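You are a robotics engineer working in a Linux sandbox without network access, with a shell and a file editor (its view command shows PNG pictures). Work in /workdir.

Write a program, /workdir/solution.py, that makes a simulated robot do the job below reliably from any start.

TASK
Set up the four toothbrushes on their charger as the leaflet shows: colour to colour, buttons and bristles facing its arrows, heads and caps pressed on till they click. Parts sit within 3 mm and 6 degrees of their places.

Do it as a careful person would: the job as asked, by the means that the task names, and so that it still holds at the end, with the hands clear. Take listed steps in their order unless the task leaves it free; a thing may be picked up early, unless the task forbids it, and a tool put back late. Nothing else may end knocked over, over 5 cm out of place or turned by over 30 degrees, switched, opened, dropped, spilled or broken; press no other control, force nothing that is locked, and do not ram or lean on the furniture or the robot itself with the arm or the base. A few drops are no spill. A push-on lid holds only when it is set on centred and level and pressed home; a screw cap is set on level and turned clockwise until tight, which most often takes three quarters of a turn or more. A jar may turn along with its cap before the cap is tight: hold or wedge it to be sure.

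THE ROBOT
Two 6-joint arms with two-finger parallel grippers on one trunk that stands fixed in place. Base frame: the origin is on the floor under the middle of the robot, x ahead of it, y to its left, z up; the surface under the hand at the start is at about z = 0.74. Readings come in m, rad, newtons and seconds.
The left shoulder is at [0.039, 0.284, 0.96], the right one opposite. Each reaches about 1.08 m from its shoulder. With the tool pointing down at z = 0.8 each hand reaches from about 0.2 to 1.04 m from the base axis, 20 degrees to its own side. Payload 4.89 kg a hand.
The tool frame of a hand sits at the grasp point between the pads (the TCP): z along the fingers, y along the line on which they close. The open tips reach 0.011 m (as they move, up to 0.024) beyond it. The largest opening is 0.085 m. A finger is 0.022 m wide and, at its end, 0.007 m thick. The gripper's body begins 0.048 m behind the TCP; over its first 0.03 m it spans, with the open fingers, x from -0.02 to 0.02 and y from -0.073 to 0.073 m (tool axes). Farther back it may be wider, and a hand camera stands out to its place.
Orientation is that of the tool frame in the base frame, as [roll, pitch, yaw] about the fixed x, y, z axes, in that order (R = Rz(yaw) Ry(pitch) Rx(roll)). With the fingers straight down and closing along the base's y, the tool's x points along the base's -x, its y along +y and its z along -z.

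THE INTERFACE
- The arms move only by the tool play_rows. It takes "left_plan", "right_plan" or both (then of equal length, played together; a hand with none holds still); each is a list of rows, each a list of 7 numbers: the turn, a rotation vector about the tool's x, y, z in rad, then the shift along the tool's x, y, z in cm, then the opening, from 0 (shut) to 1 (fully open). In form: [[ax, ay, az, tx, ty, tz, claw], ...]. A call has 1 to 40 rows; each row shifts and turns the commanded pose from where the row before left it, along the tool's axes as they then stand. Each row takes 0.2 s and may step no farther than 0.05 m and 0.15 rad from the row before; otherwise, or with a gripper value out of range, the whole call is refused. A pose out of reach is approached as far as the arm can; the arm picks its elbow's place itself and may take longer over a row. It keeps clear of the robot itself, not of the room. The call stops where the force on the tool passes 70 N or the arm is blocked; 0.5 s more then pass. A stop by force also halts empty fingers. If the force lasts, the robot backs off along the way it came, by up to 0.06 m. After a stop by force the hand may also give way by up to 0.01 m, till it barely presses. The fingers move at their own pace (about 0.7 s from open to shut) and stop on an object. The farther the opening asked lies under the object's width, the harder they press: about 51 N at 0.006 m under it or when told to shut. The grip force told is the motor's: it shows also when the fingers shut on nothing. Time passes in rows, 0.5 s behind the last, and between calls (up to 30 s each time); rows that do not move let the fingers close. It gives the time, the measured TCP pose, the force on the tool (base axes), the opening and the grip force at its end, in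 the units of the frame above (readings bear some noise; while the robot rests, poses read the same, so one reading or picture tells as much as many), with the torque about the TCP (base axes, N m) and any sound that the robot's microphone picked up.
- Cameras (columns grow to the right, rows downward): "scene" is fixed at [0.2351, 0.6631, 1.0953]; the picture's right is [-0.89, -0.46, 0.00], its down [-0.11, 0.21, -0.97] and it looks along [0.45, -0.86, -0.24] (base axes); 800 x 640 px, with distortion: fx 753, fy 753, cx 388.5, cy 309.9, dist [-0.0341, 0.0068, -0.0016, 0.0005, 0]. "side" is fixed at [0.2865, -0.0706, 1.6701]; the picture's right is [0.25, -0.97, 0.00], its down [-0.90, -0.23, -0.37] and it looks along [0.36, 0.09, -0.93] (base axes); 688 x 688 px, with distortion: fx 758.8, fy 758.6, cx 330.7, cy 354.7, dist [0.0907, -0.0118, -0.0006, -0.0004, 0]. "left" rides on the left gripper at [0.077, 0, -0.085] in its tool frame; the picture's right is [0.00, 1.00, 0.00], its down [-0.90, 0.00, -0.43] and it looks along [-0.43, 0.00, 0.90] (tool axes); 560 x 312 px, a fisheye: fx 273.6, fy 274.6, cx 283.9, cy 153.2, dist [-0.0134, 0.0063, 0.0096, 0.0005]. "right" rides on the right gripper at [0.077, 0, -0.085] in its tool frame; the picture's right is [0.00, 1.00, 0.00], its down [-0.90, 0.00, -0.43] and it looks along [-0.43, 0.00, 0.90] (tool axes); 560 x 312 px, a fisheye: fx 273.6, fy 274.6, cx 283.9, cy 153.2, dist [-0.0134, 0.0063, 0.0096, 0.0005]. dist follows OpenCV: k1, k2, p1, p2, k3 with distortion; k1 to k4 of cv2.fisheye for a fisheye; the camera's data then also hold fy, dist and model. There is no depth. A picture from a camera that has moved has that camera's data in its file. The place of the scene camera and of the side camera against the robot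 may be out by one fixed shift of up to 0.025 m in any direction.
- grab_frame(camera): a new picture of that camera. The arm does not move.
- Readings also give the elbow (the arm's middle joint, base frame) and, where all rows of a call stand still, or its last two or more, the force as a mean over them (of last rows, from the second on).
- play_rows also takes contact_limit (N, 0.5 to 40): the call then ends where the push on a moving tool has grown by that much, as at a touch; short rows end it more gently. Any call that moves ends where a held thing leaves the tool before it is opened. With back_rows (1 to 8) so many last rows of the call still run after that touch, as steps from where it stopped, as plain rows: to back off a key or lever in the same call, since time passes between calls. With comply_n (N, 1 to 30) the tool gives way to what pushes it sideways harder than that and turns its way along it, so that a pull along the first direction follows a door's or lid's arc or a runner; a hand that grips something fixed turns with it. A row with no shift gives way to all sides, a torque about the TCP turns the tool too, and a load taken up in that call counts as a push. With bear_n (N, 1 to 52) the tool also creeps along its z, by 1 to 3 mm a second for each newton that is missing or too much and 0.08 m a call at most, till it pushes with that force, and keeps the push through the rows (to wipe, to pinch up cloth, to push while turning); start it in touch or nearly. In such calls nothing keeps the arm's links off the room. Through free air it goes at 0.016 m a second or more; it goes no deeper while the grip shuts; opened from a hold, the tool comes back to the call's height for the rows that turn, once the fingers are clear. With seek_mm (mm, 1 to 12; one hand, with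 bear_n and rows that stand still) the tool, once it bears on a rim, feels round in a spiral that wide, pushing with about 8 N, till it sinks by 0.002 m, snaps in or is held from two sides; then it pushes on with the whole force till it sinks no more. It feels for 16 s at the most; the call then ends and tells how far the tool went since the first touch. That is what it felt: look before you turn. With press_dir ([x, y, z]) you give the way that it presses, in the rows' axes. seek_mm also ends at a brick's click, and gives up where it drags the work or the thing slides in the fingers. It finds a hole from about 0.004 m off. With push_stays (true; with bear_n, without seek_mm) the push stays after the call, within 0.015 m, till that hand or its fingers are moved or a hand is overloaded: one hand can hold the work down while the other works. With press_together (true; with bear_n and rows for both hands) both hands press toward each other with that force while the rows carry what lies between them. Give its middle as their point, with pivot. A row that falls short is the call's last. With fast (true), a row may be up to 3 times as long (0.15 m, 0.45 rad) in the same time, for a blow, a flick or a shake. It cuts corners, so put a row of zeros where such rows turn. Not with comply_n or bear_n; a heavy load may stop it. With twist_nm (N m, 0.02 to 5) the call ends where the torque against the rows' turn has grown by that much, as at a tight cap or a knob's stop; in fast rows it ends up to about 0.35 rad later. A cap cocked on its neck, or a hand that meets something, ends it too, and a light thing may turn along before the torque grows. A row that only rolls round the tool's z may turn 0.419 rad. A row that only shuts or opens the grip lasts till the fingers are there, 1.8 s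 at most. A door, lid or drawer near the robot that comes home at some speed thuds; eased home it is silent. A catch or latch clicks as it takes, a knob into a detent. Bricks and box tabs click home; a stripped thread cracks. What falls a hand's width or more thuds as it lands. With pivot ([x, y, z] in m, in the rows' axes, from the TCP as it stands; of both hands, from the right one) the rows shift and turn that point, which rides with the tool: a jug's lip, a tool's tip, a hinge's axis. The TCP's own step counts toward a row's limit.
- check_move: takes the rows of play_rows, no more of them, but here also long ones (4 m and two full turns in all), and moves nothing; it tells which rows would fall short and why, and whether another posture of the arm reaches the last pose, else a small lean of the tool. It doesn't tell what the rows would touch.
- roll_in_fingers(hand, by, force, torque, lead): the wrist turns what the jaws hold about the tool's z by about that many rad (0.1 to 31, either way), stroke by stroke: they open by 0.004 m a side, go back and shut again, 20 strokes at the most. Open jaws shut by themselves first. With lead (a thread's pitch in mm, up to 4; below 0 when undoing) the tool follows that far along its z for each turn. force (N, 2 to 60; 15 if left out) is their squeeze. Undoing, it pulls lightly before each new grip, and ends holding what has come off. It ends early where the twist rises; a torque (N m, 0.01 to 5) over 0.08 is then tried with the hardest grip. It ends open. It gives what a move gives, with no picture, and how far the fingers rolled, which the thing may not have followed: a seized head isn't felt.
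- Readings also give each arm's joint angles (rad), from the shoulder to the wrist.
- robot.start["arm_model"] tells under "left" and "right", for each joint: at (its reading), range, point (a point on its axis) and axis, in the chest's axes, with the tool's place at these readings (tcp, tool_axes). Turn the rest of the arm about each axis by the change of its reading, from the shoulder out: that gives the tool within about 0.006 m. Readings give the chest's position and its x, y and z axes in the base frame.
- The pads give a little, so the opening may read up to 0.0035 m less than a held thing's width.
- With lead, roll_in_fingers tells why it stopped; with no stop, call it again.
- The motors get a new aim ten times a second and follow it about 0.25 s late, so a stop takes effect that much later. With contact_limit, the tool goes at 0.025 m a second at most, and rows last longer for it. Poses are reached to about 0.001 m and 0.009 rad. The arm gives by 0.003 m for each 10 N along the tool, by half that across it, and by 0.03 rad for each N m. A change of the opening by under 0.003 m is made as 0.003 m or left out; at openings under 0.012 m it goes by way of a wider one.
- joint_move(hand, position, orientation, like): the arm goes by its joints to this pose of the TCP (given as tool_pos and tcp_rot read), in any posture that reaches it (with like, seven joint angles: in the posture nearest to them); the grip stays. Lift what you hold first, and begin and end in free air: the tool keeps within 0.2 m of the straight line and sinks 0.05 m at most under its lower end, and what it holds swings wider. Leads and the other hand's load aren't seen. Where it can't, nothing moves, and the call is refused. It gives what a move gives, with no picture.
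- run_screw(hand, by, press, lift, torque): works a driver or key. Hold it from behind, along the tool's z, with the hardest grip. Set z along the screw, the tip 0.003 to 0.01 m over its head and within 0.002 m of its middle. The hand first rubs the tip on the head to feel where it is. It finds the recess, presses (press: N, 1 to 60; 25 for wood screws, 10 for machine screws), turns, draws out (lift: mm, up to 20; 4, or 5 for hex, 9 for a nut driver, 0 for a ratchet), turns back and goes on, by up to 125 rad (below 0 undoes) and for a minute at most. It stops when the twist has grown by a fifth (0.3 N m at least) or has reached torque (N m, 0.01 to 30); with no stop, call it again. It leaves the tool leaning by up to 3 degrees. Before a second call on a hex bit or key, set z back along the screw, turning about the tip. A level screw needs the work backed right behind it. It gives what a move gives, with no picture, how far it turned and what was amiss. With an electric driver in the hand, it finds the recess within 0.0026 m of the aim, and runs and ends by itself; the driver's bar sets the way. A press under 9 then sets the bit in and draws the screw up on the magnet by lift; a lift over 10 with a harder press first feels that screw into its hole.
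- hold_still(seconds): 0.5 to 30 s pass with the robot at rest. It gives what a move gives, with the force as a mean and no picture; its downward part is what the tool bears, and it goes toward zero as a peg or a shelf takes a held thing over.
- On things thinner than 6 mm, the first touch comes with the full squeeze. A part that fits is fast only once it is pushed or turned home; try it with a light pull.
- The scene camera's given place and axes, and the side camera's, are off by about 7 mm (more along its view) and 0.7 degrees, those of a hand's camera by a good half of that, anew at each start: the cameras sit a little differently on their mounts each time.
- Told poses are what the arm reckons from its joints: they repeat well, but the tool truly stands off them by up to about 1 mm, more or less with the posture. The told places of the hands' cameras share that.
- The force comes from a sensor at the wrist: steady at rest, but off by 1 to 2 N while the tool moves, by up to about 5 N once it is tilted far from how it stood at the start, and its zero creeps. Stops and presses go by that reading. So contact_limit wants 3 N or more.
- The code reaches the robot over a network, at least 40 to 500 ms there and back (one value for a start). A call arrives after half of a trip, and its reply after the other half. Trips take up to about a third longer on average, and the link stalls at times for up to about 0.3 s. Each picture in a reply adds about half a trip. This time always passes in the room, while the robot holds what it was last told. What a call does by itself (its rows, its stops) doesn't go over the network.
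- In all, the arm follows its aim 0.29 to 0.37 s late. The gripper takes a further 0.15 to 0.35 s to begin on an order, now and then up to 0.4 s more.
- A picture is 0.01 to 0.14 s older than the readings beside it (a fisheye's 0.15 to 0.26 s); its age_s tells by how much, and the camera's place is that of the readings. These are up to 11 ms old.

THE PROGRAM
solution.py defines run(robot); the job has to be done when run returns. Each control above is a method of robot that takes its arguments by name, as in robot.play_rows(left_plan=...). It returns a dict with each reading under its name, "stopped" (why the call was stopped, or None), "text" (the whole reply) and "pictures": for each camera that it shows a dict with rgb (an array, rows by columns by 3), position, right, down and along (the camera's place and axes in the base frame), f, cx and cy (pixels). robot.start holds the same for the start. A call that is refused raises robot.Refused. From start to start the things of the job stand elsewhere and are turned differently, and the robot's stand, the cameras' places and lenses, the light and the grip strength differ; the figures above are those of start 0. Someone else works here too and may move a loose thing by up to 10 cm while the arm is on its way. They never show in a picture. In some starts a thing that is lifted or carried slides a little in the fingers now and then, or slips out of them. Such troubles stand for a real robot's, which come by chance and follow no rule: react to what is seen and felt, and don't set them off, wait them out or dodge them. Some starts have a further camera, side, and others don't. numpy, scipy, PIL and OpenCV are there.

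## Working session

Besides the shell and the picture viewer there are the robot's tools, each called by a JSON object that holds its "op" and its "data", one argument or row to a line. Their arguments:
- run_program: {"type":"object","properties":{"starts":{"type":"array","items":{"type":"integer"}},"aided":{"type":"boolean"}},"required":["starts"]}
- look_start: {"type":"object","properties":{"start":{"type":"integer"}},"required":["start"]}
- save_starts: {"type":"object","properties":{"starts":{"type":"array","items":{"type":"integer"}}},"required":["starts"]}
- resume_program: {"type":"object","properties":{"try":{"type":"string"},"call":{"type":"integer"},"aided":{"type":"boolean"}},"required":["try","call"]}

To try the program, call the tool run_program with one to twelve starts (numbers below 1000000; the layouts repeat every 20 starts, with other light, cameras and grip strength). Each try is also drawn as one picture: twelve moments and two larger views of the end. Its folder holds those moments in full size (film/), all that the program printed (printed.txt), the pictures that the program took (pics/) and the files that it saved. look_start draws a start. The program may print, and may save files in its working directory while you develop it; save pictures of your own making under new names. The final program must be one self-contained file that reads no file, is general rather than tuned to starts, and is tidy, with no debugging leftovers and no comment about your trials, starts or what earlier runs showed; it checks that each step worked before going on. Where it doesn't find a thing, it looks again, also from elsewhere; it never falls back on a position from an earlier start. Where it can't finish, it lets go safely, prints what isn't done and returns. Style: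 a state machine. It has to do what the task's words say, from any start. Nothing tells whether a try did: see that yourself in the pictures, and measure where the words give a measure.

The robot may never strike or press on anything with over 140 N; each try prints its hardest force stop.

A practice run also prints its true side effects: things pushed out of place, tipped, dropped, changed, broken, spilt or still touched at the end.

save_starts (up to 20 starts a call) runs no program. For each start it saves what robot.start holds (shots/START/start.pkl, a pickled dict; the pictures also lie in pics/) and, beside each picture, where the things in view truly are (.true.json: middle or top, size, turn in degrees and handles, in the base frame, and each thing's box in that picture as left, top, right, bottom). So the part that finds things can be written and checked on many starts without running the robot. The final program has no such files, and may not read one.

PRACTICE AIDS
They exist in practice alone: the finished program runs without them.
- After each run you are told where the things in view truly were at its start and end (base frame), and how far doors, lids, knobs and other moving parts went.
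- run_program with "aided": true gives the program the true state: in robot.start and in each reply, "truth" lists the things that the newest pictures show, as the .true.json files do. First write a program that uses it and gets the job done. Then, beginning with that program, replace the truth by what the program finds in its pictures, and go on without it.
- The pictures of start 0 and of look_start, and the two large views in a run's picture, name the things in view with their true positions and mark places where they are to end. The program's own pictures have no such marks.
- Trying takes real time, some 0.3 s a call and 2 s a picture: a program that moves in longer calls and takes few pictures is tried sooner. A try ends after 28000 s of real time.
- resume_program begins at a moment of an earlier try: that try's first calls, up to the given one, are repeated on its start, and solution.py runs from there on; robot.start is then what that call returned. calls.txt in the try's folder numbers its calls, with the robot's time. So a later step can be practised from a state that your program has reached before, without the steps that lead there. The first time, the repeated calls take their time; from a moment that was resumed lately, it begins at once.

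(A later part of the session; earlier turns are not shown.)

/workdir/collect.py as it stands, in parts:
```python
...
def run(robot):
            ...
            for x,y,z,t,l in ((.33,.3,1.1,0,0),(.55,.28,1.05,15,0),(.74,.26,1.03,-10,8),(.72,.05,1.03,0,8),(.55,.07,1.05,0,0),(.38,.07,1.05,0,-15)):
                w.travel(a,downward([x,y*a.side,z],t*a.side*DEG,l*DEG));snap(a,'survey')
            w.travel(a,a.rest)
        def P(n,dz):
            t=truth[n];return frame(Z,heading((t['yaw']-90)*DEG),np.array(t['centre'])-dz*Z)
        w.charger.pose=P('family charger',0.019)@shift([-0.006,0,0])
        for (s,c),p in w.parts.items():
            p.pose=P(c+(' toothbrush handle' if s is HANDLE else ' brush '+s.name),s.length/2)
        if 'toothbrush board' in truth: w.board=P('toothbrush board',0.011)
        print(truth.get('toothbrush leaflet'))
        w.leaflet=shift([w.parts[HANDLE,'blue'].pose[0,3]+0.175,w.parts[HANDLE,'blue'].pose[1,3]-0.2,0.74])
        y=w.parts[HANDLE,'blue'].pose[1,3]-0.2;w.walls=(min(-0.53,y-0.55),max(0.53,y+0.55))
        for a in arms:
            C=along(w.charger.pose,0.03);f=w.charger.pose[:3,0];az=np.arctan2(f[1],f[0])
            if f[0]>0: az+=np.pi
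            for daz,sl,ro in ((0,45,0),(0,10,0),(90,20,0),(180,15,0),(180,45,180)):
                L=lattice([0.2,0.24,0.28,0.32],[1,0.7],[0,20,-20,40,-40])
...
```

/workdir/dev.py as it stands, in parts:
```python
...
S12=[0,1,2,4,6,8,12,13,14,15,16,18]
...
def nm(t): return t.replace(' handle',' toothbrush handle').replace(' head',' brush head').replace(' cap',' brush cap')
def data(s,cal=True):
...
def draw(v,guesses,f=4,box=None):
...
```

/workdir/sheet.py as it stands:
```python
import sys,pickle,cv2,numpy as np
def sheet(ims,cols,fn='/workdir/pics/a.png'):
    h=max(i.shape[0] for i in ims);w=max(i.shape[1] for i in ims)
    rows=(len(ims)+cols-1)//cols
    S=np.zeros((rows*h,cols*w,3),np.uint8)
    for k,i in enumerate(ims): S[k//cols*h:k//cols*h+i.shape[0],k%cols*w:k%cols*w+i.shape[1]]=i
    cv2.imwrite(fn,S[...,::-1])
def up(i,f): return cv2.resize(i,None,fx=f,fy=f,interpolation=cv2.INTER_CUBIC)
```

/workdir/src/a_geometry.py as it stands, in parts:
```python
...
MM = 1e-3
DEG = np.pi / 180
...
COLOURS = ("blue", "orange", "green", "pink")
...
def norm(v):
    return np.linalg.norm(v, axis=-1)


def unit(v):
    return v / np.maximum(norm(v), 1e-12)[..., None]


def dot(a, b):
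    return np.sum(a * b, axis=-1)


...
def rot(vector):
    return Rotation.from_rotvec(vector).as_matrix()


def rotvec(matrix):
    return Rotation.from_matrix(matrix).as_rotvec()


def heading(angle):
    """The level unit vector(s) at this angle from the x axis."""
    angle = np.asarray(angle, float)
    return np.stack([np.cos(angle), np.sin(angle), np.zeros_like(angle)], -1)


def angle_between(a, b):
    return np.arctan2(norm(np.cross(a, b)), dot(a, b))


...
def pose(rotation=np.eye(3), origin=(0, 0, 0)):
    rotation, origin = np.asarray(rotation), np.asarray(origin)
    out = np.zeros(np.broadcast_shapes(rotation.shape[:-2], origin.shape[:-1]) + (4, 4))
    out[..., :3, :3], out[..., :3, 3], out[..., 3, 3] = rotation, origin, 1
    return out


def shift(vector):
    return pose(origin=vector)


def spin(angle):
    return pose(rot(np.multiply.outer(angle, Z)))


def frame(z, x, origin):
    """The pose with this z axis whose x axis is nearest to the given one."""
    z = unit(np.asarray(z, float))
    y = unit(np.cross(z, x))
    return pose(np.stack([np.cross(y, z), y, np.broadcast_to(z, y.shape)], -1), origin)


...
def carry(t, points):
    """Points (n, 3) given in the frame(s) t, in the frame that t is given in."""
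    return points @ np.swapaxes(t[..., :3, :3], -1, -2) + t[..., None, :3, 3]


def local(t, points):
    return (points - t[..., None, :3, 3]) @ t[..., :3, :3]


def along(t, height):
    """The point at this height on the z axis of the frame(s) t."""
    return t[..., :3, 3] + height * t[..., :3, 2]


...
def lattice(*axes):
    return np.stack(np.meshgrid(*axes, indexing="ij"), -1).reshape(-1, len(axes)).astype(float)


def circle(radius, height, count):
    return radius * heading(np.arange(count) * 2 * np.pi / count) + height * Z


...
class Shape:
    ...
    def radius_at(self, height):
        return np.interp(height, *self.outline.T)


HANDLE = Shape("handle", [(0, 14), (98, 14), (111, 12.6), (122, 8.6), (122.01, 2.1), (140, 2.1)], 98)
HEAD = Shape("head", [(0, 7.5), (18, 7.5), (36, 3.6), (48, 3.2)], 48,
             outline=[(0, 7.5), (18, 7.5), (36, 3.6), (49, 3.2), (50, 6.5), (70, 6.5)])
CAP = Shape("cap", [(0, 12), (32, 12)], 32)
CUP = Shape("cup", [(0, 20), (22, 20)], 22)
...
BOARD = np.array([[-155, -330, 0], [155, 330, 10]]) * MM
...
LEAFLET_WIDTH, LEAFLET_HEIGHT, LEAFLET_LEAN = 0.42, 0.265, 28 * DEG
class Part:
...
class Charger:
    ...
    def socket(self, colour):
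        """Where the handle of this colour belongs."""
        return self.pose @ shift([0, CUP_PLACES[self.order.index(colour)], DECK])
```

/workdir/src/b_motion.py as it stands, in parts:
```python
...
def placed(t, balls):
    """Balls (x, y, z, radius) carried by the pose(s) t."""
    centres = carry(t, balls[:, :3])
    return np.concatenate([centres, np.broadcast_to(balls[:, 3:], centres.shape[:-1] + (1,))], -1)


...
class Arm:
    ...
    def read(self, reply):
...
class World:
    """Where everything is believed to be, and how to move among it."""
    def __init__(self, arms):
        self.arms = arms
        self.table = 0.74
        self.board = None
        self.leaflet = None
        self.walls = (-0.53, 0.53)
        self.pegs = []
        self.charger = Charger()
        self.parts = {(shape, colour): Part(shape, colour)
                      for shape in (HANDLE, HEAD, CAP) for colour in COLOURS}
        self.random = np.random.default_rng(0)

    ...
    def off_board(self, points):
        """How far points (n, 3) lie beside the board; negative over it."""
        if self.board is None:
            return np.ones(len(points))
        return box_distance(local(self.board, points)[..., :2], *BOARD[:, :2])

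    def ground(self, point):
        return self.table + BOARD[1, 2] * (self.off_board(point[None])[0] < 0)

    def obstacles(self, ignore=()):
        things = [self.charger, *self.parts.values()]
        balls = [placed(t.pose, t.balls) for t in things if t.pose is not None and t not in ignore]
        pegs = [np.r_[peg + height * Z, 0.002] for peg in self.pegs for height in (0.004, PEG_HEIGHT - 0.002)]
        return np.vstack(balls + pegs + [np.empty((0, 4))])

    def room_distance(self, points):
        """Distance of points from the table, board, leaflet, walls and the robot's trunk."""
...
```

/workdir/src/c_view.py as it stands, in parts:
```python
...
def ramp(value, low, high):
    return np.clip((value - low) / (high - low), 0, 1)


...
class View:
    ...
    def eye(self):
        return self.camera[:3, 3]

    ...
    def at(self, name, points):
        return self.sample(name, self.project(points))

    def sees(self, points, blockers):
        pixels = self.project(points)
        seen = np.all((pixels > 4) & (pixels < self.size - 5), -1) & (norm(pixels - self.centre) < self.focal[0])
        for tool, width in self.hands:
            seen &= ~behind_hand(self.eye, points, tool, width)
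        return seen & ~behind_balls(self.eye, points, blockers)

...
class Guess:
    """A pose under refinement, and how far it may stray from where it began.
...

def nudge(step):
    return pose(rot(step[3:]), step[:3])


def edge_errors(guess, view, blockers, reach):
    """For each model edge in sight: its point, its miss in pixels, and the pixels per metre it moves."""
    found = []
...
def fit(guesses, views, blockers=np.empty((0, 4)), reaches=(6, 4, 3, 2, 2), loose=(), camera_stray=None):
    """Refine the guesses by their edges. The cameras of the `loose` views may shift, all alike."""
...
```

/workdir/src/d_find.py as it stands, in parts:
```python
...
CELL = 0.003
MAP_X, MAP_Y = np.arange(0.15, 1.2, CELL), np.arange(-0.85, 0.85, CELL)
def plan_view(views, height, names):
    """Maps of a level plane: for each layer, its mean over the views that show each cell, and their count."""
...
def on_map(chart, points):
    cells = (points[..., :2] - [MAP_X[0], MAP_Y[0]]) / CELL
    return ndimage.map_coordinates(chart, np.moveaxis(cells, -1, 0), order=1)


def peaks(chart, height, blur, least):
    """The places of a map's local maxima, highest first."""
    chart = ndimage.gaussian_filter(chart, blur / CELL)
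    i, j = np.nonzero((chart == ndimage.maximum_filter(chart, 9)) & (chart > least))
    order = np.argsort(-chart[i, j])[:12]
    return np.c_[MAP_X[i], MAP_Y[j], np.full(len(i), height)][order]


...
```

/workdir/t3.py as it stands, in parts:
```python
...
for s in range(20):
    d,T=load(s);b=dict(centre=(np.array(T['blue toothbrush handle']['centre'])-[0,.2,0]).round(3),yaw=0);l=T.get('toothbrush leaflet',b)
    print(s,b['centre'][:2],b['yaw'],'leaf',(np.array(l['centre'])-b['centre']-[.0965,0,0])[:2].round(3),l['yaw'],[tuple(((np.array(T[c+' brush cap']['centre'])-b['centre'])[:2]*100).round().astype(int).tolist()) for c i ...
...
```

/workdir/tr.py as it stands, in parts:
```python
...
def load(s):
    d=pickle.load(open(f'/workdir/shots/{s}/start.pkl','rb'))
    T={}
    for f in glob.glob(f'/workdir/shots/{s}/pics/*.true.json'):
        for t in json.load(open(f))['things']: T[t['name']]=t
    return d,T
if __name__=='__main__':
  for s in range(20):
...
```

View /workdir/pics/a.png

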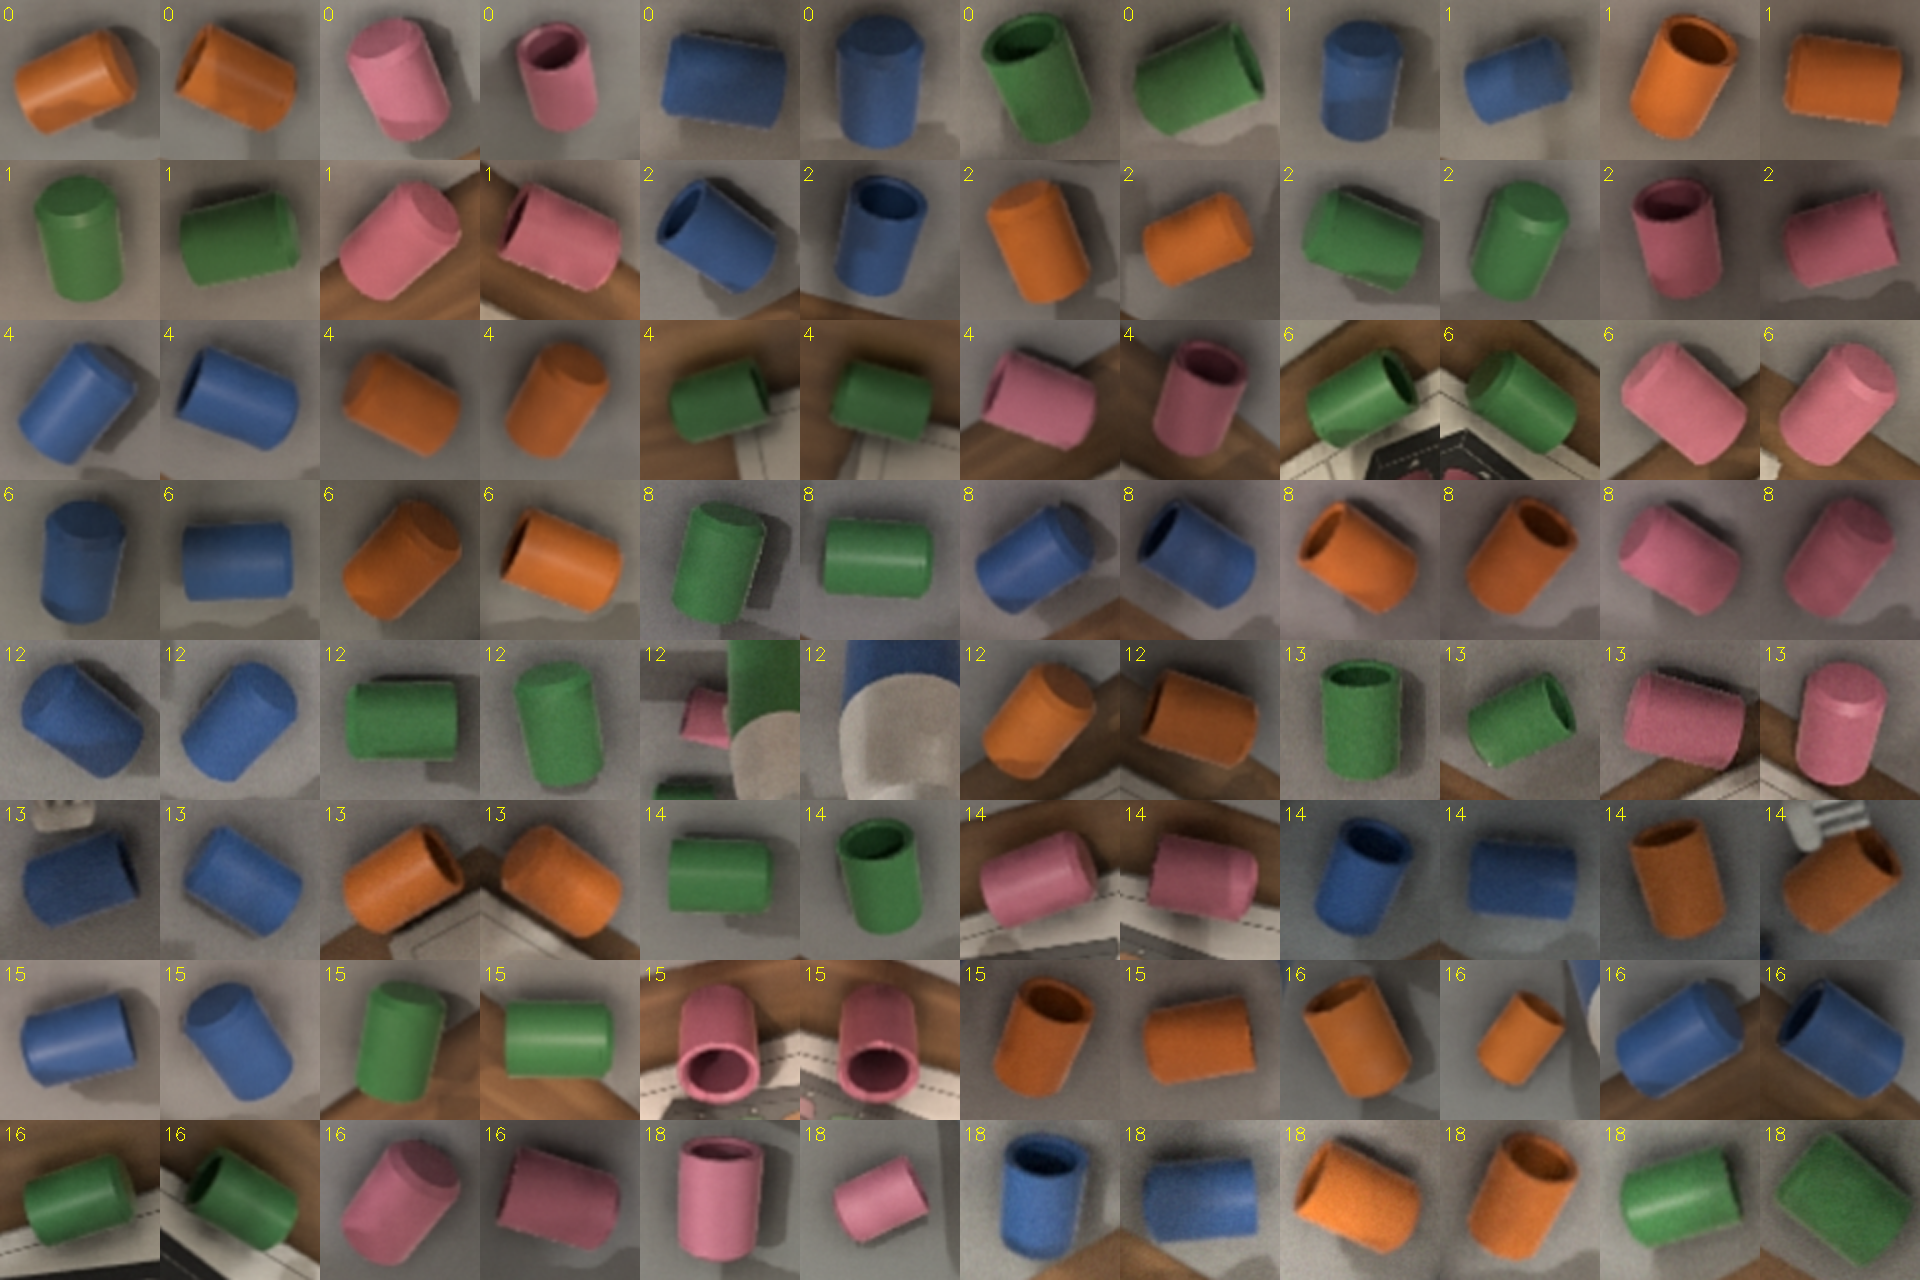

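```bash
cd /workdir && python - <<'E'
s=open('src/c_view.py').read()
s=s.replace("""def nudge(step):
    return pose(rot(step[3:]), step[:3])


""","")
open('src/c_view.py','w').write(s)
s=open('src/a_geometry.py').read()
s=s.replace('''def frame(z, x, origin):''','''def nudge(step):
    """The pose(s) for three distances and a rotation vector."""
    return pose(rot(step[..., 3:]), step[..., :3])


def frame(z, x, origin):''')
open('src/a_geometry.py','w').write(s)
s=open('src/b_motion.py').read()
s=s.replace("""        self.board = None
        self.leaflet""","""        self.inland = None
        self.board = None
        self.leaflet""")
open('src/b_motion.py','w').write(s)
E
cat >> src/d_find.py <<'E'


def climb(score, tries, spread, rounds=6):
    """A narrowing random search round the best of the poses tried. Returns a pose and its score."""
    random = np.random.default_rng(0)
    for scale in 0.65 ** np.arange(rounds):
        steps = np.vstack([np.zeros(6), random.normal(0, scale, (100, 6)) * spread])
        tries = tries[np.argmax(score(tries))] @ nudge(steps)
    scores = score(tries)
    return tries[np.argmax(scores)], scores.max()


def find_outline(wood, height, sides, allowed):
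    """The level pose at which bare wood begins along the sides, which run anticlockwise."""
    sides = np.pad(np.array(sides), ((0, 0), (0, 0), (0, 1)))
    points = np.vstack(np.linspace(sides[:, 0], sides[:, 1], 12)[1:-1])
    outward = np.tile(unit(np.cross(sides[:, 1] - sides[:, 0], Z)), (10, 1))

    def contrast(poses):
        return np.mean([np.sign(off) * on_map(wood, carry(poses, points + off * outward))
                        for off in (-0.012, -0.003, 0.003, 0.012)], (0, 2)) * 2

    grid = lattice(MAP_X[::4], MAP_Y[::4], [height], np.arange(-16, 17, 4) * DEG)
    grid = grid[allowed(grid[:, :3])]
    best, score = climb(contrast, shift(grid[:, :3]) @ spin(grid[:, 3]), (0.01, 0.01, 0, 0, 0, 0.04))
    return best if score > 0.45 else None


def find_furniture(world, views):
    """Map the table top, and on it the board and the leaflet's foot. True if both were found."""
    low, high = (plan_view(views, world.table + rise, ["wood"])[0]["wood"] for rise in (0, BOARD[1, 2]))
    patches, _ = ndimage.label(low > 0.6)
    sizes = np.bincount(patches.ravel(), low.ravel() > 0.6)
    hull = cv2.convexHull(np.argwhere(patches == np.argmax(sizes))[:, ::-1].astype(np.int32))
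    world.inland = ndimage.distance_transform_edt(cv2.fillConvexPoly(np.zeros(low.shape), hull, 1)) * CELL
    world.walls = min(world.walls[0], MAP_Y[hull[..., 0].min()]), max(world.walls[1], MAP_Y[hull[..., 0].max()])

    def covered(points):
        return (on_map(world.inland, points) > 0.05) & (on_map(ndimage.uniform_filter(low, 25), points) < 0.2)

    corners = BOARD[1, :2] * np.array([[1, 1], [-1, 1], [-1, -1], [1, -1], [1, 1]])
    world.board = find_outline(high, world.table, list(zip(corners, corners[1:])), covered)
    corners = np.array([[0.03, 1], [0, 1], [0, 0], [0, -1], [0.03, -1]]) * [1, LEAFLET_WIDTH / 2]
    world.leaflet = find_outline(low, world.table, list(zip(corners, corners[1:])),
                                 lambda points: covered(points + 0.05 * X) & (world.off_board(points + 0.05 * X) > 0))
    return world.board is not None and world.leaflet is not None


def likeness(part, views, middles):
    """How well the part's colour fills its outline and ends there, with the body's middle at each pose."""
    shape, half = part.shape, part.shape.coloured / 2
    rise = np.linspace(-0.85, 0.85, 6)[:, None] * half
    cosine, sine, _ = heading(np.linspace(0.6, np.pi - 0.6, 4)).T[..., None]
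    axis, middle = middles[:, None, :3, 2], middles[:, None, :3, 3]
    spine = middle + rise * axis
    total, count = 0, 0
    for view in views:
        sight = unit(middle - view.eye)
        side = unit(np.cross(axis, sight))
        up, tip = np.cross(sight, side), dot(axis, sight)[..., None]
        edge = [spine + sign * shape.radius_at(half + rise) * side for sign in (-1, 1)]
        outward = [sign * side + 0 * rise for sign in (-1, 1)]
        for sign, bulge in ((-1, -abs(tip)), (1, abs(tip) if shape.coloured == shape.length else tip)):
            edge.append(middle + sign * half * axis
                        + shape.radius_at(half + sign * half) * (cosine * side + sine * bulge * up))
            outward.append(unit(cosine * sign * bulge * side + sign * sine * up))
        edge, outward = np.concatenate(edge, 1), np.concatenate(outward, 1) * 0.0022
        inner, outer, core = (view.at(part.colour, points).mean(1) for points in (edge - outward, edge + outward, spine))
        shown = view.at("open", middle[:, 0])
        total, count = total + shown * (0.7 * inner + 0.3 * core - outer), count + shown
    return total / np.maximum(count, min(len(views), 2))


def attitudes(shape):
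    """The ways a part may rest: the height of its coloured body's middle, and rotations to try."""
    lying = frame(heading(np.arange(0, 360, 20) * DEG), Z, np.zeros(3))
    return [(shape.coloured / 2, np.eye(4)[None]), (shape.radius, lying)]


def search(world, part, views):
    """Look for the part anywhere on the table in these pictures. Returns its pose or None."""
    shape, half = part.shape, part.shape.coloured / 2
    alike = [p for p in world.parts.values() if p.colour == part.colour and p is not part and p.pose is not None]
    taken = np.vstack([placed(world.charger.socket(part.colour), CUP.balls)] + [placed(p.pose, p.balls) for p in alike])

    def possible(points):
        return ((on_map(world.inland, points) > 0) & (world.room_distance(points + 0.008 * Z) > 0)
                & (np.min(norm(points[:, None] - taken[:, :3]) - taken[:, 3], 1) > 0.004))

    found = []
    for height, rotations in attitudes(shape):
        height += world.table + BOARD[1, 2] / 2
        spots = peaks(plan_view(views, height, [part.colour])[0][part.colour], height, 0.005, 0.2, possible)
        for spot in spots:
            shown = sorted((v for v in views if v.at("open", spot)), key=lambda v: norm(v.eye - spot))[:5]
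            if shown:
                spot = spot + (world.ground(spot) - world.table - BOARD[1, 2] / 2) * Z
                starts = shift(spot) @ rotations[:, None] @ shift(np.outer([-0.6, -0.3, 0, 0.3, 0.6], half * Z))
                found.append(climb(lambda poses: likeness(part, shown, poses), np.vstack(starts),
                                   (0.004, 0.004, 0.005, 0.15, 0.15, 0), rounds=5))
    guesses = []
    for middle, score in found:
        if score > 0.3 and possible(middle[None, :3, 3])[0]:
            guess = Guess(part, middle @ shift(-half * Z))
            fit([guess], views, world.obstacles([part]), reaches=(4, 3, 2, 2))
            guesses.append((guess.match + score, guess.match, guess.pose, score))
    if DEBUG: print([(round(g[1],2),round(g[3],2)) for g in sorted(guesses,key=lambda g:-g[0])])
    _, match, best, _ = max(guesses, key=lambda entry: entry[0], default=(0, 0, None,0))
    return best if match > 0.6 else None
DEBUG=1
E
python - <<'E'
s=open('/workdir/src/d_find.py').read()
s=s.replace('''def peaks(chart, height, blur, least):''','''def peaks(chart, height, blur, least, allowed=lambda points: slice(None)):''')
s=s.replace('''    order = np.argsort(-chart[i, j])[:12]
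    return np.c_[MAP_X[i], MAP_Y[j], np.full(len(i), height)][order]
''','''    places = np.c_[MAP_X[i], MAP_Y[j], np.full(len(i), height)][np.argsort(-chart[i, j])]
    return places[allowed(places)][:12]
''')
open('/workdir/src/d_find.py','w').write(s)
E
cat >> dev.py <<'E'
np.set_printoptions(legacy='1.25')
def world_of(s):
    A,V=data(s);w=World([]);w.charger.pose=A['left'].chg
    find_furniture(w,[v for v in V if v.tag=='survey']);return w,A,V
E
cat > t5.py <<'E'
from dev import *
from multiprocessing import Pool
import io,contextlib
def one(s):
  o=io.StringIO()
  with contextlib.redirect_stdout(o):
    t=time.time();w,A,V=world_of(s);T=[v for v in V if v.tag=='calib'][0].truth;sv=[v for v in V if v.tag=='survey']
    b,l=T['toothbrush board'],T['toothbrush leaflet']
    print('==',s,'board',((w.board[:2,3]-b['centre'][:2])*1e3).round(1),(rotvec(w.board[:3,:3])[2]/DEG-90-b['yaw']).round(1),'leaflet',((carry(w.leaflet,np.array([[.0965,0,0]]))[0,:2]-l['centre'][:2])*1e3).round(1),(rotvec(w.leaflet[:3,:3])[2]/DEG-90-l['yaw']).round(1),np.round(w.walls,2),round(time.time()-t,1))
    for sh in (HANDLE,CAP,HEAD):
      for c in COLOURS:
        p=w.parts[sh,c];t=time.time();print('   ',p.name,end=' ');p.pose=search(w,p,sv)
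        tt=T[nm(p.name)]
        print('          ',None if p.pose is None else (((along(p.pose,sh.length/2)-tt['centre'])*1e3).round(1),round(angle_between(p.pose[:3,2],Z)/DEG),tt['tilt']),round(time.time()-t,1))
  return o.getvalue().replace(']\n          ','] ')
if __name__=='__main__':
    for r in Pool(4).map(one,[int(a) for a in sys.argv[1:]] or S12): print(r,end='')
E
nproc; OMP_NUM_THREADS=1 python t5.py 0 4 12 15
```

```text
2
== 0 board [-1.9  0.5] -0.5 leaflet [ 2.1 -0.1] 0.5 [-0.59  0.62] 2.5
    blue handle [(0.78, 0.65)]  (array([-0.9,  0.1,  3. ]), 0, 0) 1.5
    orange handle [(0.79, 0.51)]  (array([-0.5,  0. ,  2.4]), 0, 0) 1.4
    green handle [(0.74, 0.59), (0.25, 0.32), (0.2, 0.31)]  (array([-0.4, -0.5,  3. ]), 0, 0) 2.4
    pink handle [(0.8, 0.74), (0.24, 0.32), (0.24, 0.31), (0.23, 0.3), (0.2, 0.33), (0.17, 0.3)]  (array([-0.1, -0.3,  2.5]), 0, 0) 2.0
    blue cap [(0.79, 0.91), (0.65, 0.78), (0.51, 0.43), (0.5, 0.4), (0.45, 0.38), (0.32, 0.45), (0.28, 0.3)]  (array([ 0.5, -0.4, -0.5]), 94, 89) 1.0
    orange cap [(0.85, 0.71), (0.71, 0.73), (0.45, 0.35), (0.42, 0.38), (0.37, 0.38), (0.23, 0.4), (0.27, 0.34)]  (array([ 1. , -0.4, -1.8]), 80, 89) 0.9
    green cap [(0.86, 0.94), (0.6, 0.68), (0.43, 0.42), (0.31, 0.46), (0.3, 0.33)]  (array([ 0.3, -0.3, -0.8]), 92, 89) 1.0
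    pink cap [(0.98, 0.96), (0.61, 0.59), (0.35, 0.52), (0.32, 0.41)]  (array([ 0.6, -0.2, -0.3]), 86, 89) 1.8
    blue head [(0.98, 0.74), (0.47, 0.43), (0.42, 0.43), (0.35, 0.45)]  (array([ 0.3, -0.3,  1.7]), 0, 0) 2.7
    orange head [(0.99, 0.63), (0.57, 0.48), (0.5, 0.43), (0.46, 0.39)]  (array([-0.4, -0.7, -0.7]), 3, 0) 1.7
    green head [(0.96, 0.76), (0.48, 0.4), (0.4, 0.41), (0.35, 0.35)]  (array([-0. , -0.3,  0.6]), 2, 0) 1.7
    pink head [(0.99, 0.77), (0.51, 0.53)]  (array([-0.4, -0.6,  0.6]), 1, 0) 1.0
== 4 board [-1.4  0.1] 0.3 leaflet [1.9 7. ] -0.3 [-0.69  0.53] 2.5
    blue handle [(0.68, 0.47)]  (array([-0.9, -1.3,  2.3]), 1, 0) 1.5
    orange handle [(0.72, 0.49)]  (array([-0.5, -0.4,  2.6]), 1, 0) 1.4
    green handle [(0.49, 0.47), (0.25, 0.33)]  None 2.3
    pink handle [(0.83, 0.63), (0.25, 0.33), (0.24, 0.31)]  (array([ 0.1, -0.1,  2.4]), 0, 0) 2.5
    blue cap [(0.78, 0.94), (0.63, 0.79), (0.53, 0.4), (0.44, 0.45), (0.39, 0.49), (0.26, 0.4)]  (array([ 0.6, -1.3, -0.6]), 87, 89) 2.4
    orange cap [(0.76, 0.61), (0.55, 0.57), (0.5, 0.43), (0.37, 0.4)]  (array([ 1.5, -1.2, -1. ]), 83, 89) 1.7
    green cap [(0.83, 0.77), (0.7, 0.75), (0.68, 0.76), (0.49, 0.42), (0.42, 0.49), (0.34, 0.42), (0.36, 0.4), (0.32, 0.36), (0.13, 0.41)]  (array([-0. , -0.3, -0.6]), 88, 90) 1.1
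    pink cap [(0.95, 0.92), (0.68, 0.73), (0.43, 0.47), (0.41, 0.48), (0.44, 0.37), (0.36, 0.39), (0.32, 0.42), (0.28, 0.36)]  (array([-0.1, -0.8, -0.5]), 89, 90) 1.1
    blue head [(0.92, 0.82), (0.53, 0.43), (0.49, 0.44)]  (array([-0.8,  0. ,  0.5]), 5, 0) 0.8
    orange head [(0.95, 0.59), (0.51, 0.46), (0.54, 0.35), (0.43, 0.36), (0.39, 0.35)]  (array([-0.4,  0.8, -0.5]), 7, 0) 1.8
    green head [(0.93, 0.65), (0.55, 0.44), (0.44, 0.47), (0.42, 0.45), (0.46, 0.39), (0.41, 0.34), (0.35, 0.35), (0.29, 0.37)]  (array([-0.9, -0.1,  0.9]), 4, 0) 2.1
    pink head [(0.98, 0.8), (0.81, 0.75), (0.6, 0.43), (0.46, 0.44), (0.46, 0.44), (0.42, 0.36), (0.4, 0.37)]  (array([-1.3,  0.3,  2.6]), 2, 0) 1.3
== 12 board [-1.1 -0. ] -0.0 leaflet [ 1.2 -2.4] 0.3 [-0.69  0.53] 1.1
    blue handle [(0.81, 0.75), (0.24, 0.35), (0.18, 0.31)]  (array([-0.5,  0.1,  2.9]), 0, 0) 0.8
    orange handle [(0.73, 0.51), (0.38, 0.39)]  (array([-0.6,  0.2,  2.7]), 0, 0) 1.1
    green handle [(0.75, 0.67), (0.24, 0.35), (0.22, 0.35), (0.18, 0.31)]  (array([-0.7,  0. ,  3. ]), 0, 0) 1.7
    pink handle [(0.83, 0.54)]  (array([-0.6,  0. ,  3. ]), 0, 0) 1.9
    blue cap [(0.91, 0.98), (0.63, 0.71), (0.45, 0.53), (0.5, 0.44), (0.44, 0.38), (0.41, 0.36), (0.3, 0.39)]  (array([ 0.9,  0.3, -0.1]), 91, 89) 2.8
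    orange cap [(0.9, 0.82), (0.79, 0.66), (0.38, 0.46), (0.41, 0.35), (0.24, 0.44)]  (array([-0.2, -0.9,  1.2]), 79, 89) 2.4
    green cap [(0.92, 0.97), (0.65, 0.74), (0.44, 0.47), (0.48, 0.43), (0.39, 0.5), (0.42, 0.41), (0.27, 0.38)]  (array([0.6, 0.7, 0.7]), 100, 89) 2.4
    pink cap [(0.88, 0.7), (0.54, 0.46), (0.45, 0.53), (0.46, 0.5), (0.34, 0.4), (0.26, 0.33)]  (array([-0.8, -0. ,  1. ]), 90, 89) 3.2
    blue head [(0.99, 0.84), (0.47, 0.45), (0.41, 0.41), (0.45, 0.34), (0.34, 0.37)]  (array([-0.5,  0.4,  1.2]), 2, 0) 1.8
    orange head [(0.98, 0.63), (0.61, 0.38), (0.45, 0.44), (0.48, 0.4), (0.25, 0.32)]  (array([-0.2,  0.1,  0.4]), 3, 0) 1.9
    green head [(0.99, 0.83), (0.58, 0.38), (0.52, 0.44), (0.53, 0.35)]  (array([-0.2,  0.1,  0.3]), 2, 0) 0.9
    pink head [(1.0, 0.84), (0.57, 0.5), (0.46, 0.46), (0.52, 0.36), (0.51, 0.33)]  (array([-0.2, -0.1,  0.8]), 1, 0) 0.9
== 15 board [-2.5 -0.2] 0.5 leaflet [1.7 0.1] 0.4 [-0.64  0.57] 2.6
    blue handle [(0.74, 0.64), (0.24, 0.36)]  (array([-1. , -0.2,  2.8]), 0, 0) 1.6
    orange handle [(0.76, 0.49)]  (array([-0.2,  0.1,  2.3]), 1, 0) 1.3
    green handle [(0.72, 0.55)]  (array([-0.9, -0.6,  3. ]), 1, 0) 0.7
    pink handle [(0.85, 0.76), (0.25, 0.4), (0.24, 0.38), (0.19, 0.3)]  (array([-0.3, -0.3,  2.5]), 0, 0) 0.9
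    blue cap [(0.83, 0.96), (0.53, 0.62), (0.48, 0.36), (0.33, 0.45), (0.33, 0.41), (0.42, 0.32)]  (array([ 0.5,  0.2, -0.9]), 90, 89) 0.8
    orange cap [(0.84, 0.74), (0.61, 0.64), (0.5, 0.43), (0.36, 0.37), (0.32, 0.38), (0.32, 0.3)]  (array([ 0.1, -0. , -1.6]), 81, 89) 0.8
    green cap [(0.82, 0.9), (0.72, 0.71), (0.52, 0.42), (0.34, 0.43), (0.31, 0.34)]  (array([0.2, 0.1, 0.5]), 89, 89) 1.1
    pink cap [(0.99, 0.93), (0.63, 0.69), (0.39, 0.54), (0.41, 0.51), (0.42, 0.49), (0.44, 0.44), (0.43, 0.38), (0.31, 0.42)]  (array([-0.2, -0.3,  0.8]), 2, 180) 2.8
    blue head [(0.94, 0.69), (0.42, 0.48)]  (array([-0.1,  0.5,  2.2]), 2, 0) 1.3
    orange head [(0.98, 0.6), (0.49, 0.43), (0.53, 0.36), (0.44, 0.44), (0.42, 0.35)]  (array([ 0.2, -0.2,  0.2]), 3, 0) 2.5
    green head [(0.97, 0.73), (0.47, 0.44), (0.49, 0.37), (0.41, 0.44)]  (array([-0.8, -0.7,  1.4]), 2, 0) 2.3
    pink head [(0.98, 0.85), (0.84, 0.74), (0.52, 0.45), (0.42, 0.44)]  (array([ 0.1, -1. ,  0.3]), 1, 0) 1.7
```

```bash
cd /workdir && cat >> src/d_find.py <<'E'


def flipped(part, t):
    return t @ pose(rot(np.pi * X), part.shape.coloured * Z)


def foot_evidence(part, t, view, blockers):
    """Signs that the part is not the other way round: a cap's dark mouth, a handle's white shoulder."""
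    eye = local(t, view.eye[None])[0]
    if part.shape is CAP:
        hole, rim = (carry(t, circle(radius, 0, 16)) for radius in (0.005, 0.0103))
        facing = -unit(eye)[2] * (view.sees(rim, blockers).mean() > 0.8)
        contrast = np.mean(view.at("value", hole)) / (np.median(view.at("value", rim)) + 1)
        if DEBUG and facing > 0.2: print('(%.2f %.2f)'%(facing,contrast),end='')
        return 10 * (0.82 - contrast) * ramp(facing, 0.25, 0.5)
    heights = np.linspace(0.104, 0.118, 8)[:, None]
    side = unit(np.cross(eye, Z)) * np.array([-1, 1])[:, None, None]
    inner, outer = (carry(t, heights * Z + (HANDLE.radius_at(heights) + off) * side) for off in (-0.0012, 0.0012))
    step = np.log((view.at("rgb", inner) + 10) / (view.at("rgb", outer) + 10))[..., 2]
    return 5 * np.sum(abs(np.mean(step * view.sees(np.vstack(outer), blockers).reshape(2, -1), 1)))
E
cat > t6.py <<'E'
from dev import *
import dev
from multiprocessing import Pool
import io,contextlib
def one(s):
  o=io.StringIO();R={}
  with contextlib.redirect_stdout(o):
    w,A,V=world_of(s);sv=[v for v in V if v.tag=='survey']
    for sh in (HANDLE,HEAD):
      for c in COLOURS:
        p=w.parts[sh,c];t=V[-1].truth[nm(p.name)];p.pose=frame(Z,heading((t['yaw']-90)*DEG),np.array(t['centre'])-sh.length/2*Z)
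    for c in COLOURS:
        p=w.parts[CAP,c];vs=[v for v in V if v.tag==p.name];dev.DEBUG=0;p.pose=search(w,p,vs);dev.DEBUG=1
        if p.pose is None: print(s,c,'none');continue
        e=[sum(foot_evidence(p,t,v,w.obstacles([p])) for v in vs) for t in(p.pose,flipped(p,p.pose))]
        if e[1]>e[0]: p.pose=flipped(p,p.pose)
        print(s,c,round(abs(e[0]-e[1]),1),round(angle_between(p.pose[:3,2],Z)/DEG,1))
  return o.getvalue(),{p.name:p.pose for p in w.parts.values()}
if __name__=='__main__':
    R=Pool(2).map(one,S12)
    for r in R: print(r[0],end='')
    pickle.dump(dict(zip(S12,[r[1] for r in R])),open('poses.pkl','wb'))
E
OMP_NUM_THREADS=1 python t6.py
```

```text
(0.64 0.94)0 blue 1.2 85.2
(0.37 0.96)0 orange 0.7 81.5
(0.53 0.60)(0.22 0.77)0 green 2.2 90.1
0 pink 0.0 65.7
(0.66 0.98)(0.29 1.04)1 blue 2.0 83.8
(0.58 0.73)1 orange 0.9 92.6
(0.63 0.94)1 green 1.2 86.5
(0.23 0.88)(0.41 1.07)1 pink 1.6 91.5
(0.37 0.58)(0.60 0.62)2 blue 3.2 92.0
2 orange none
(0.23 0.99)(0.60 0.98)2 green 1.6 87.6
(0.57 0.79)2 pink 0.3 89.9
4 blue none
(0.80 1.07)4 orange 2.5 109.2
(0.44 0.60)4 green 1.6 102.0
(0.57 0.62)4 pink 2.0 91.3
(0.67 0.91)6 blue 0.9 82.9
(0.60 1.06)6 orange 2.4 80.7
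(0.55 0.92)6 green 1.0 81.3
(0.23 1.03)(0.48 1.10)6 pink 2.6 89.0
(0.54 1.06)8 blue 2.4 79.4
(0.35 0.62)(0.50 0.49)8 orange 4.1 91.8
(0.33 0.85)8 green 0.1 88.9
(0.34 1.05)(0.51 0.96)8 pink 2.1 88.2
(0.42 0.96)(0.49 1.02)12 blue 2.8 87.2
12 orange none
(0.28 0.92)12 green 0.1 92.5
12 pink 0.0 98.4
13 blue 0.0 89.2
13 orange none
(0.21 0.91)13 green 0.0 98.7
(0.65 1.06)13 pink 2.4 86.6
(0.53 0.64)14 blue 1.8 89.6
14 orange 0.0 82.2
(0.57 0.72)14 green 1.0 89.8
14 pink 0.0 93.9
(0.58 0.93)15 blue 1.1 84.5
(0.55 0.61)15 orange 2.1 90.3
15 green 0.0 82.4
(0.76 0.45)(0.76 0.36)15 pink 8.3 177.3
(0.52 1.07)16 blue 2.5 79.8
(0.31 0.76)(0.29 0.91)16 orange 0.0 89.2
(0.42 0.49)16 green 2.2 96.4
(0.22 0.88)(0.36 0.90)16 pink 0.3 95.8
(0.61 0.55)18 blue 2.7 93.5
18 orange none
18 green none
(0.25 0.94)18 pink 0.0 93.7
```

```bash
cd /workdir && cat > t7.py <<'E'
from dev import *
import dev
P=pickle.load(open('poses.pkl','rb'))
items=[]
for s in [1,2,6,8,14,15]:
    A,V=data(s)
    for c in ('blue','green','pink'):
        for sh in (CAP,HANDLE,HEAD):
            p=Part(sh,c);t=P[s][p.name]
            if t is not None: items.append((p,t,[v for v in V if v.tag==p.name],np.array(V[-1].truth[nm(p.name)]['centre'])))
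def cost(sh):
    tot=[];el=[]
    for p,t,vs,c in items:
        if p.shape is not sh: continue
        r=[]
        for t0 in ([t,flipped(p,t)] if sh is CAP else [t]):
            g=Guess(p,t0) if sh is CAP else Guess(p,t0,(.01,.01,.0001,.001,.001,.001));fit([g],vs,reaches=(4,3,2,2))
            m=np.concatenate([edge_errors(g,v,np.empty((0,4)),2)[1] for v in vs]);r.append((np.mean(np.minimum(np.nan_to_num(m,nan=2)**2,2)),abs(angle_between(g.pose[:3,2],Z)/DEG-90),g.match))
        tot.append(min(r))
    return np.round(np.median(tot,0),3)
def setp(sh,pr,col=None):
    sh.profile=np.array(pr)*MM
    if col: sh.coloured=col*MM
for h,r in ((30,10),(29,10),(28,10),(29,9),(28,9),(27,9),(28,9.6),(27,9.6)):
    setp(CAP,[(0,12),(h,12),(32,r)]);print(h,r,cost(CAP))
for h,r in ((98,14),(100,14),(102,14),(104,14),(105,14)):
    setp(HANDLE,[(0,14),(h,r)],h);print(h,r,cost(HANDLE))
for h,r in ((1,13),(2,13),(2,12),(3,12)):
    setp(HANDLE,[(0,r),(h,14),(104,14)],104);print('foot',h,r,cost(HANDLE))
for pr in ([(0, 7.5), (18, 7.5), (36, 3.6), (48, 3.2)],[(0, 7.5), (20, 7.5), (36, 3.6), (48, 3.2)],[(0, 7.5), (18, 7.5), (34, 3.6), (48, 3.2)],[(0, 7.5), (20, 7.5), (34, 3.6), (48, 3.2)],[(0, 7.5), (18, 7.5), (36, 3.9), (48, 3.5)]):
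    setp(HEAD,pr);print(pr,cost(HEAD))
E
OMP_NUM_THREADS=1 python t7.py
```

```text
30 10 [0.411 1.497 0.909]
29 10 [0.347 1.66  0.953]
28 10 [0.338 1.861 0.951]
29 9 [0.256 1.678 0.976]
28 9 [0.259 1.412 0.985]
27 9 [0.3   1.351 0.958]
28 9.6 [0.295 1.898 0.969]
27 9.6 [0.306 1.64  0.958]
98 14 [ 0.589 89.988  0.786]
100 14 [ 0.472 89.972  0.864]
102 14 [ 0.653 89.965  0.759]
104 14 [ 0.671 89.982  0.743]
105 14 [ 0.672 89.982  0.743]
foot 1 13 [ 0.623 89.987  0.742]
foot 2 13 [ 0.64  89.991  0.738]
foot 2 12 [ 0.64  89.991  0.738]
foot 3 12 [ 0.645 89.99   0.738]
[(0, 7.5), (18, 7.5), (36, 3.6), (48, 3.2)] [ 0.245 89.994  1.   ]
[(0, 7.5), (20, 7.5), (36, 3.6), (48, 3.2)] [ 0.342 89.994  0.995]
[(0, 7.5), (18, 7.5), (34, 3.6), (48, 3.2)] [ 0.249 89.995  1.   ]
[(0, 7.5), (20, 7.5), (34, 3.6), (48, 3.2)] [ 0.29  89.995  1.   ]
[(0, 7.5), (18, 7.5), (36, 3.9), (48, 3.5)] [ 0.325 89.995  1.   ]
```

```bash
cd /workdir && sed -i 's/CAP = Shape("cap", \[(0, 12), (32, 12)\], 32)/CAP = Shape("cap", [(0, 12), (28.5, 12), (32, 9)], 32)/' src/a_geometry.py && python - <<'E'
src=open('t7.py').read().split('for h,r in ((30')[0]
exec(src)
setp(HANDLE,[(0,14),(100,14)],100)
ims=[]
for sh in (HANDLE,HEAD,CAP):
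    R=[]
    for p,t,vs,c in items:
        if p.shape is not sh: continue
        gs=[]
        for t0 in ([t,flipped(p,t)] if sh is CAP else [t]):
            g=Guess(p,t0) if sh is CAP else Guess(p,t0,(.01,.01,.0003,.001,.001,.1),marks=True);fit([g],vs,reaches=(4,3,2,2));gs.append(g)
        g=max(gs,key=lambda g:g.match)
        if sh is HANDLE and len(ims)<10: ims+=[draw(v,[g],3,(300,560)) for v in vs]
        g.marks=False
        for v in vs:
            q,m,r=edge_errors(g,v,np.empty((0,4)),3);R.append(np.c_[local(g.pose,q)[:,2]*1e3,m/norm(r)*1e3])
    R=np.vstack(R);H=np.round(R[:,0],1)
    print(sh.name,[(h,round(np.nanmedian(R[H==h,1]),2)) for h in np.unique(H)])
sheet(ims,5)
E
```

```text
handle [(-0.0, -0.39), (1.0, -0.33), (3.0, -0.36), (5.0, -0.3), (7.0, -0.29), (9.0, -0.29), (11.0, -0.24), (13.0, -0.28), (15.0, -0.27), (17.0, -0.31), (19.0, -0.25), (21.0, -0.24), (23.0, -0.21), (25.0, -0.22), (27.0, -0.23), (29.0, -0.19), (31.0, -0.23), (33.0, -0.21), (35.0, -0.3), (37.0, -0.3), (39.0, -0.32), (41.0, -0.29), (43.0, -0.26), (45.0, -0.28), (47.0, -0.27), (49.0, -0.26), (51.0, -0.28), (53.0, -0.28), (55.0, -0.28), (57.0, -0.27), (59.0, -0.28), (61.0, -0.23), (63.0, -0.2), (65.0, -0.18), (67.0, -0.19), (69.0, -0.18), (71.0, -0.23), (73.0, -0.21), (75.0, -0.22), (77.0, -0.29), (79.0, -0.29), (81.0, -0.28), (83.0, -0.27), (85.0, -0.2), (87.0, -0.13), (89.0, -0.09), (91.0, 0.02), (93.0, 0.22), (95.0, nan), (97.0, nan), (99.0, nan), (100.0, -0.14)]
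head [(0.0, -0.41), (1.0, -0.44), (3.0, -0.42), (5.0, -0.37), (7.0, -0.36), (9.0, -0.35), (11.0, -0.38), (13.0, -0.35), (15.0, -0.26), (17.0, -0.22), (18.0, -0.15), (19.0, -0.01), (21.0, -0.01), (23.0, -0.04), (25.0, -0.09), (27.0, -0.13), (29.0, -0.19), (31.0, -0.27), (33.0, -0.21), (35.0, -0.02), (36.0, 0.1), (37.0, 0.05), (39.0, 0.07), (41.0, 0.04)]
cap [(-0.0, -0.07), (1.0, -0.2), (3.0, -0.24), (5.0, -0.27), (7.0, -0.29), (9.0, -0.25), (11.0, -0.18), (13.0, -0.22), (15.0, -0.25), (17.0, -0.2), (19.0, -0.23), (21.0, -0.23), (23.0, -0.25), (25.0, -0.29), (27.0, -0.26), (28.5, -0.05), (29.5, 0.19), (31.5, 0.11), (32.0, -0.07)]<stdin>:18: RuntimeWarning: All-NaN slice encountered
```

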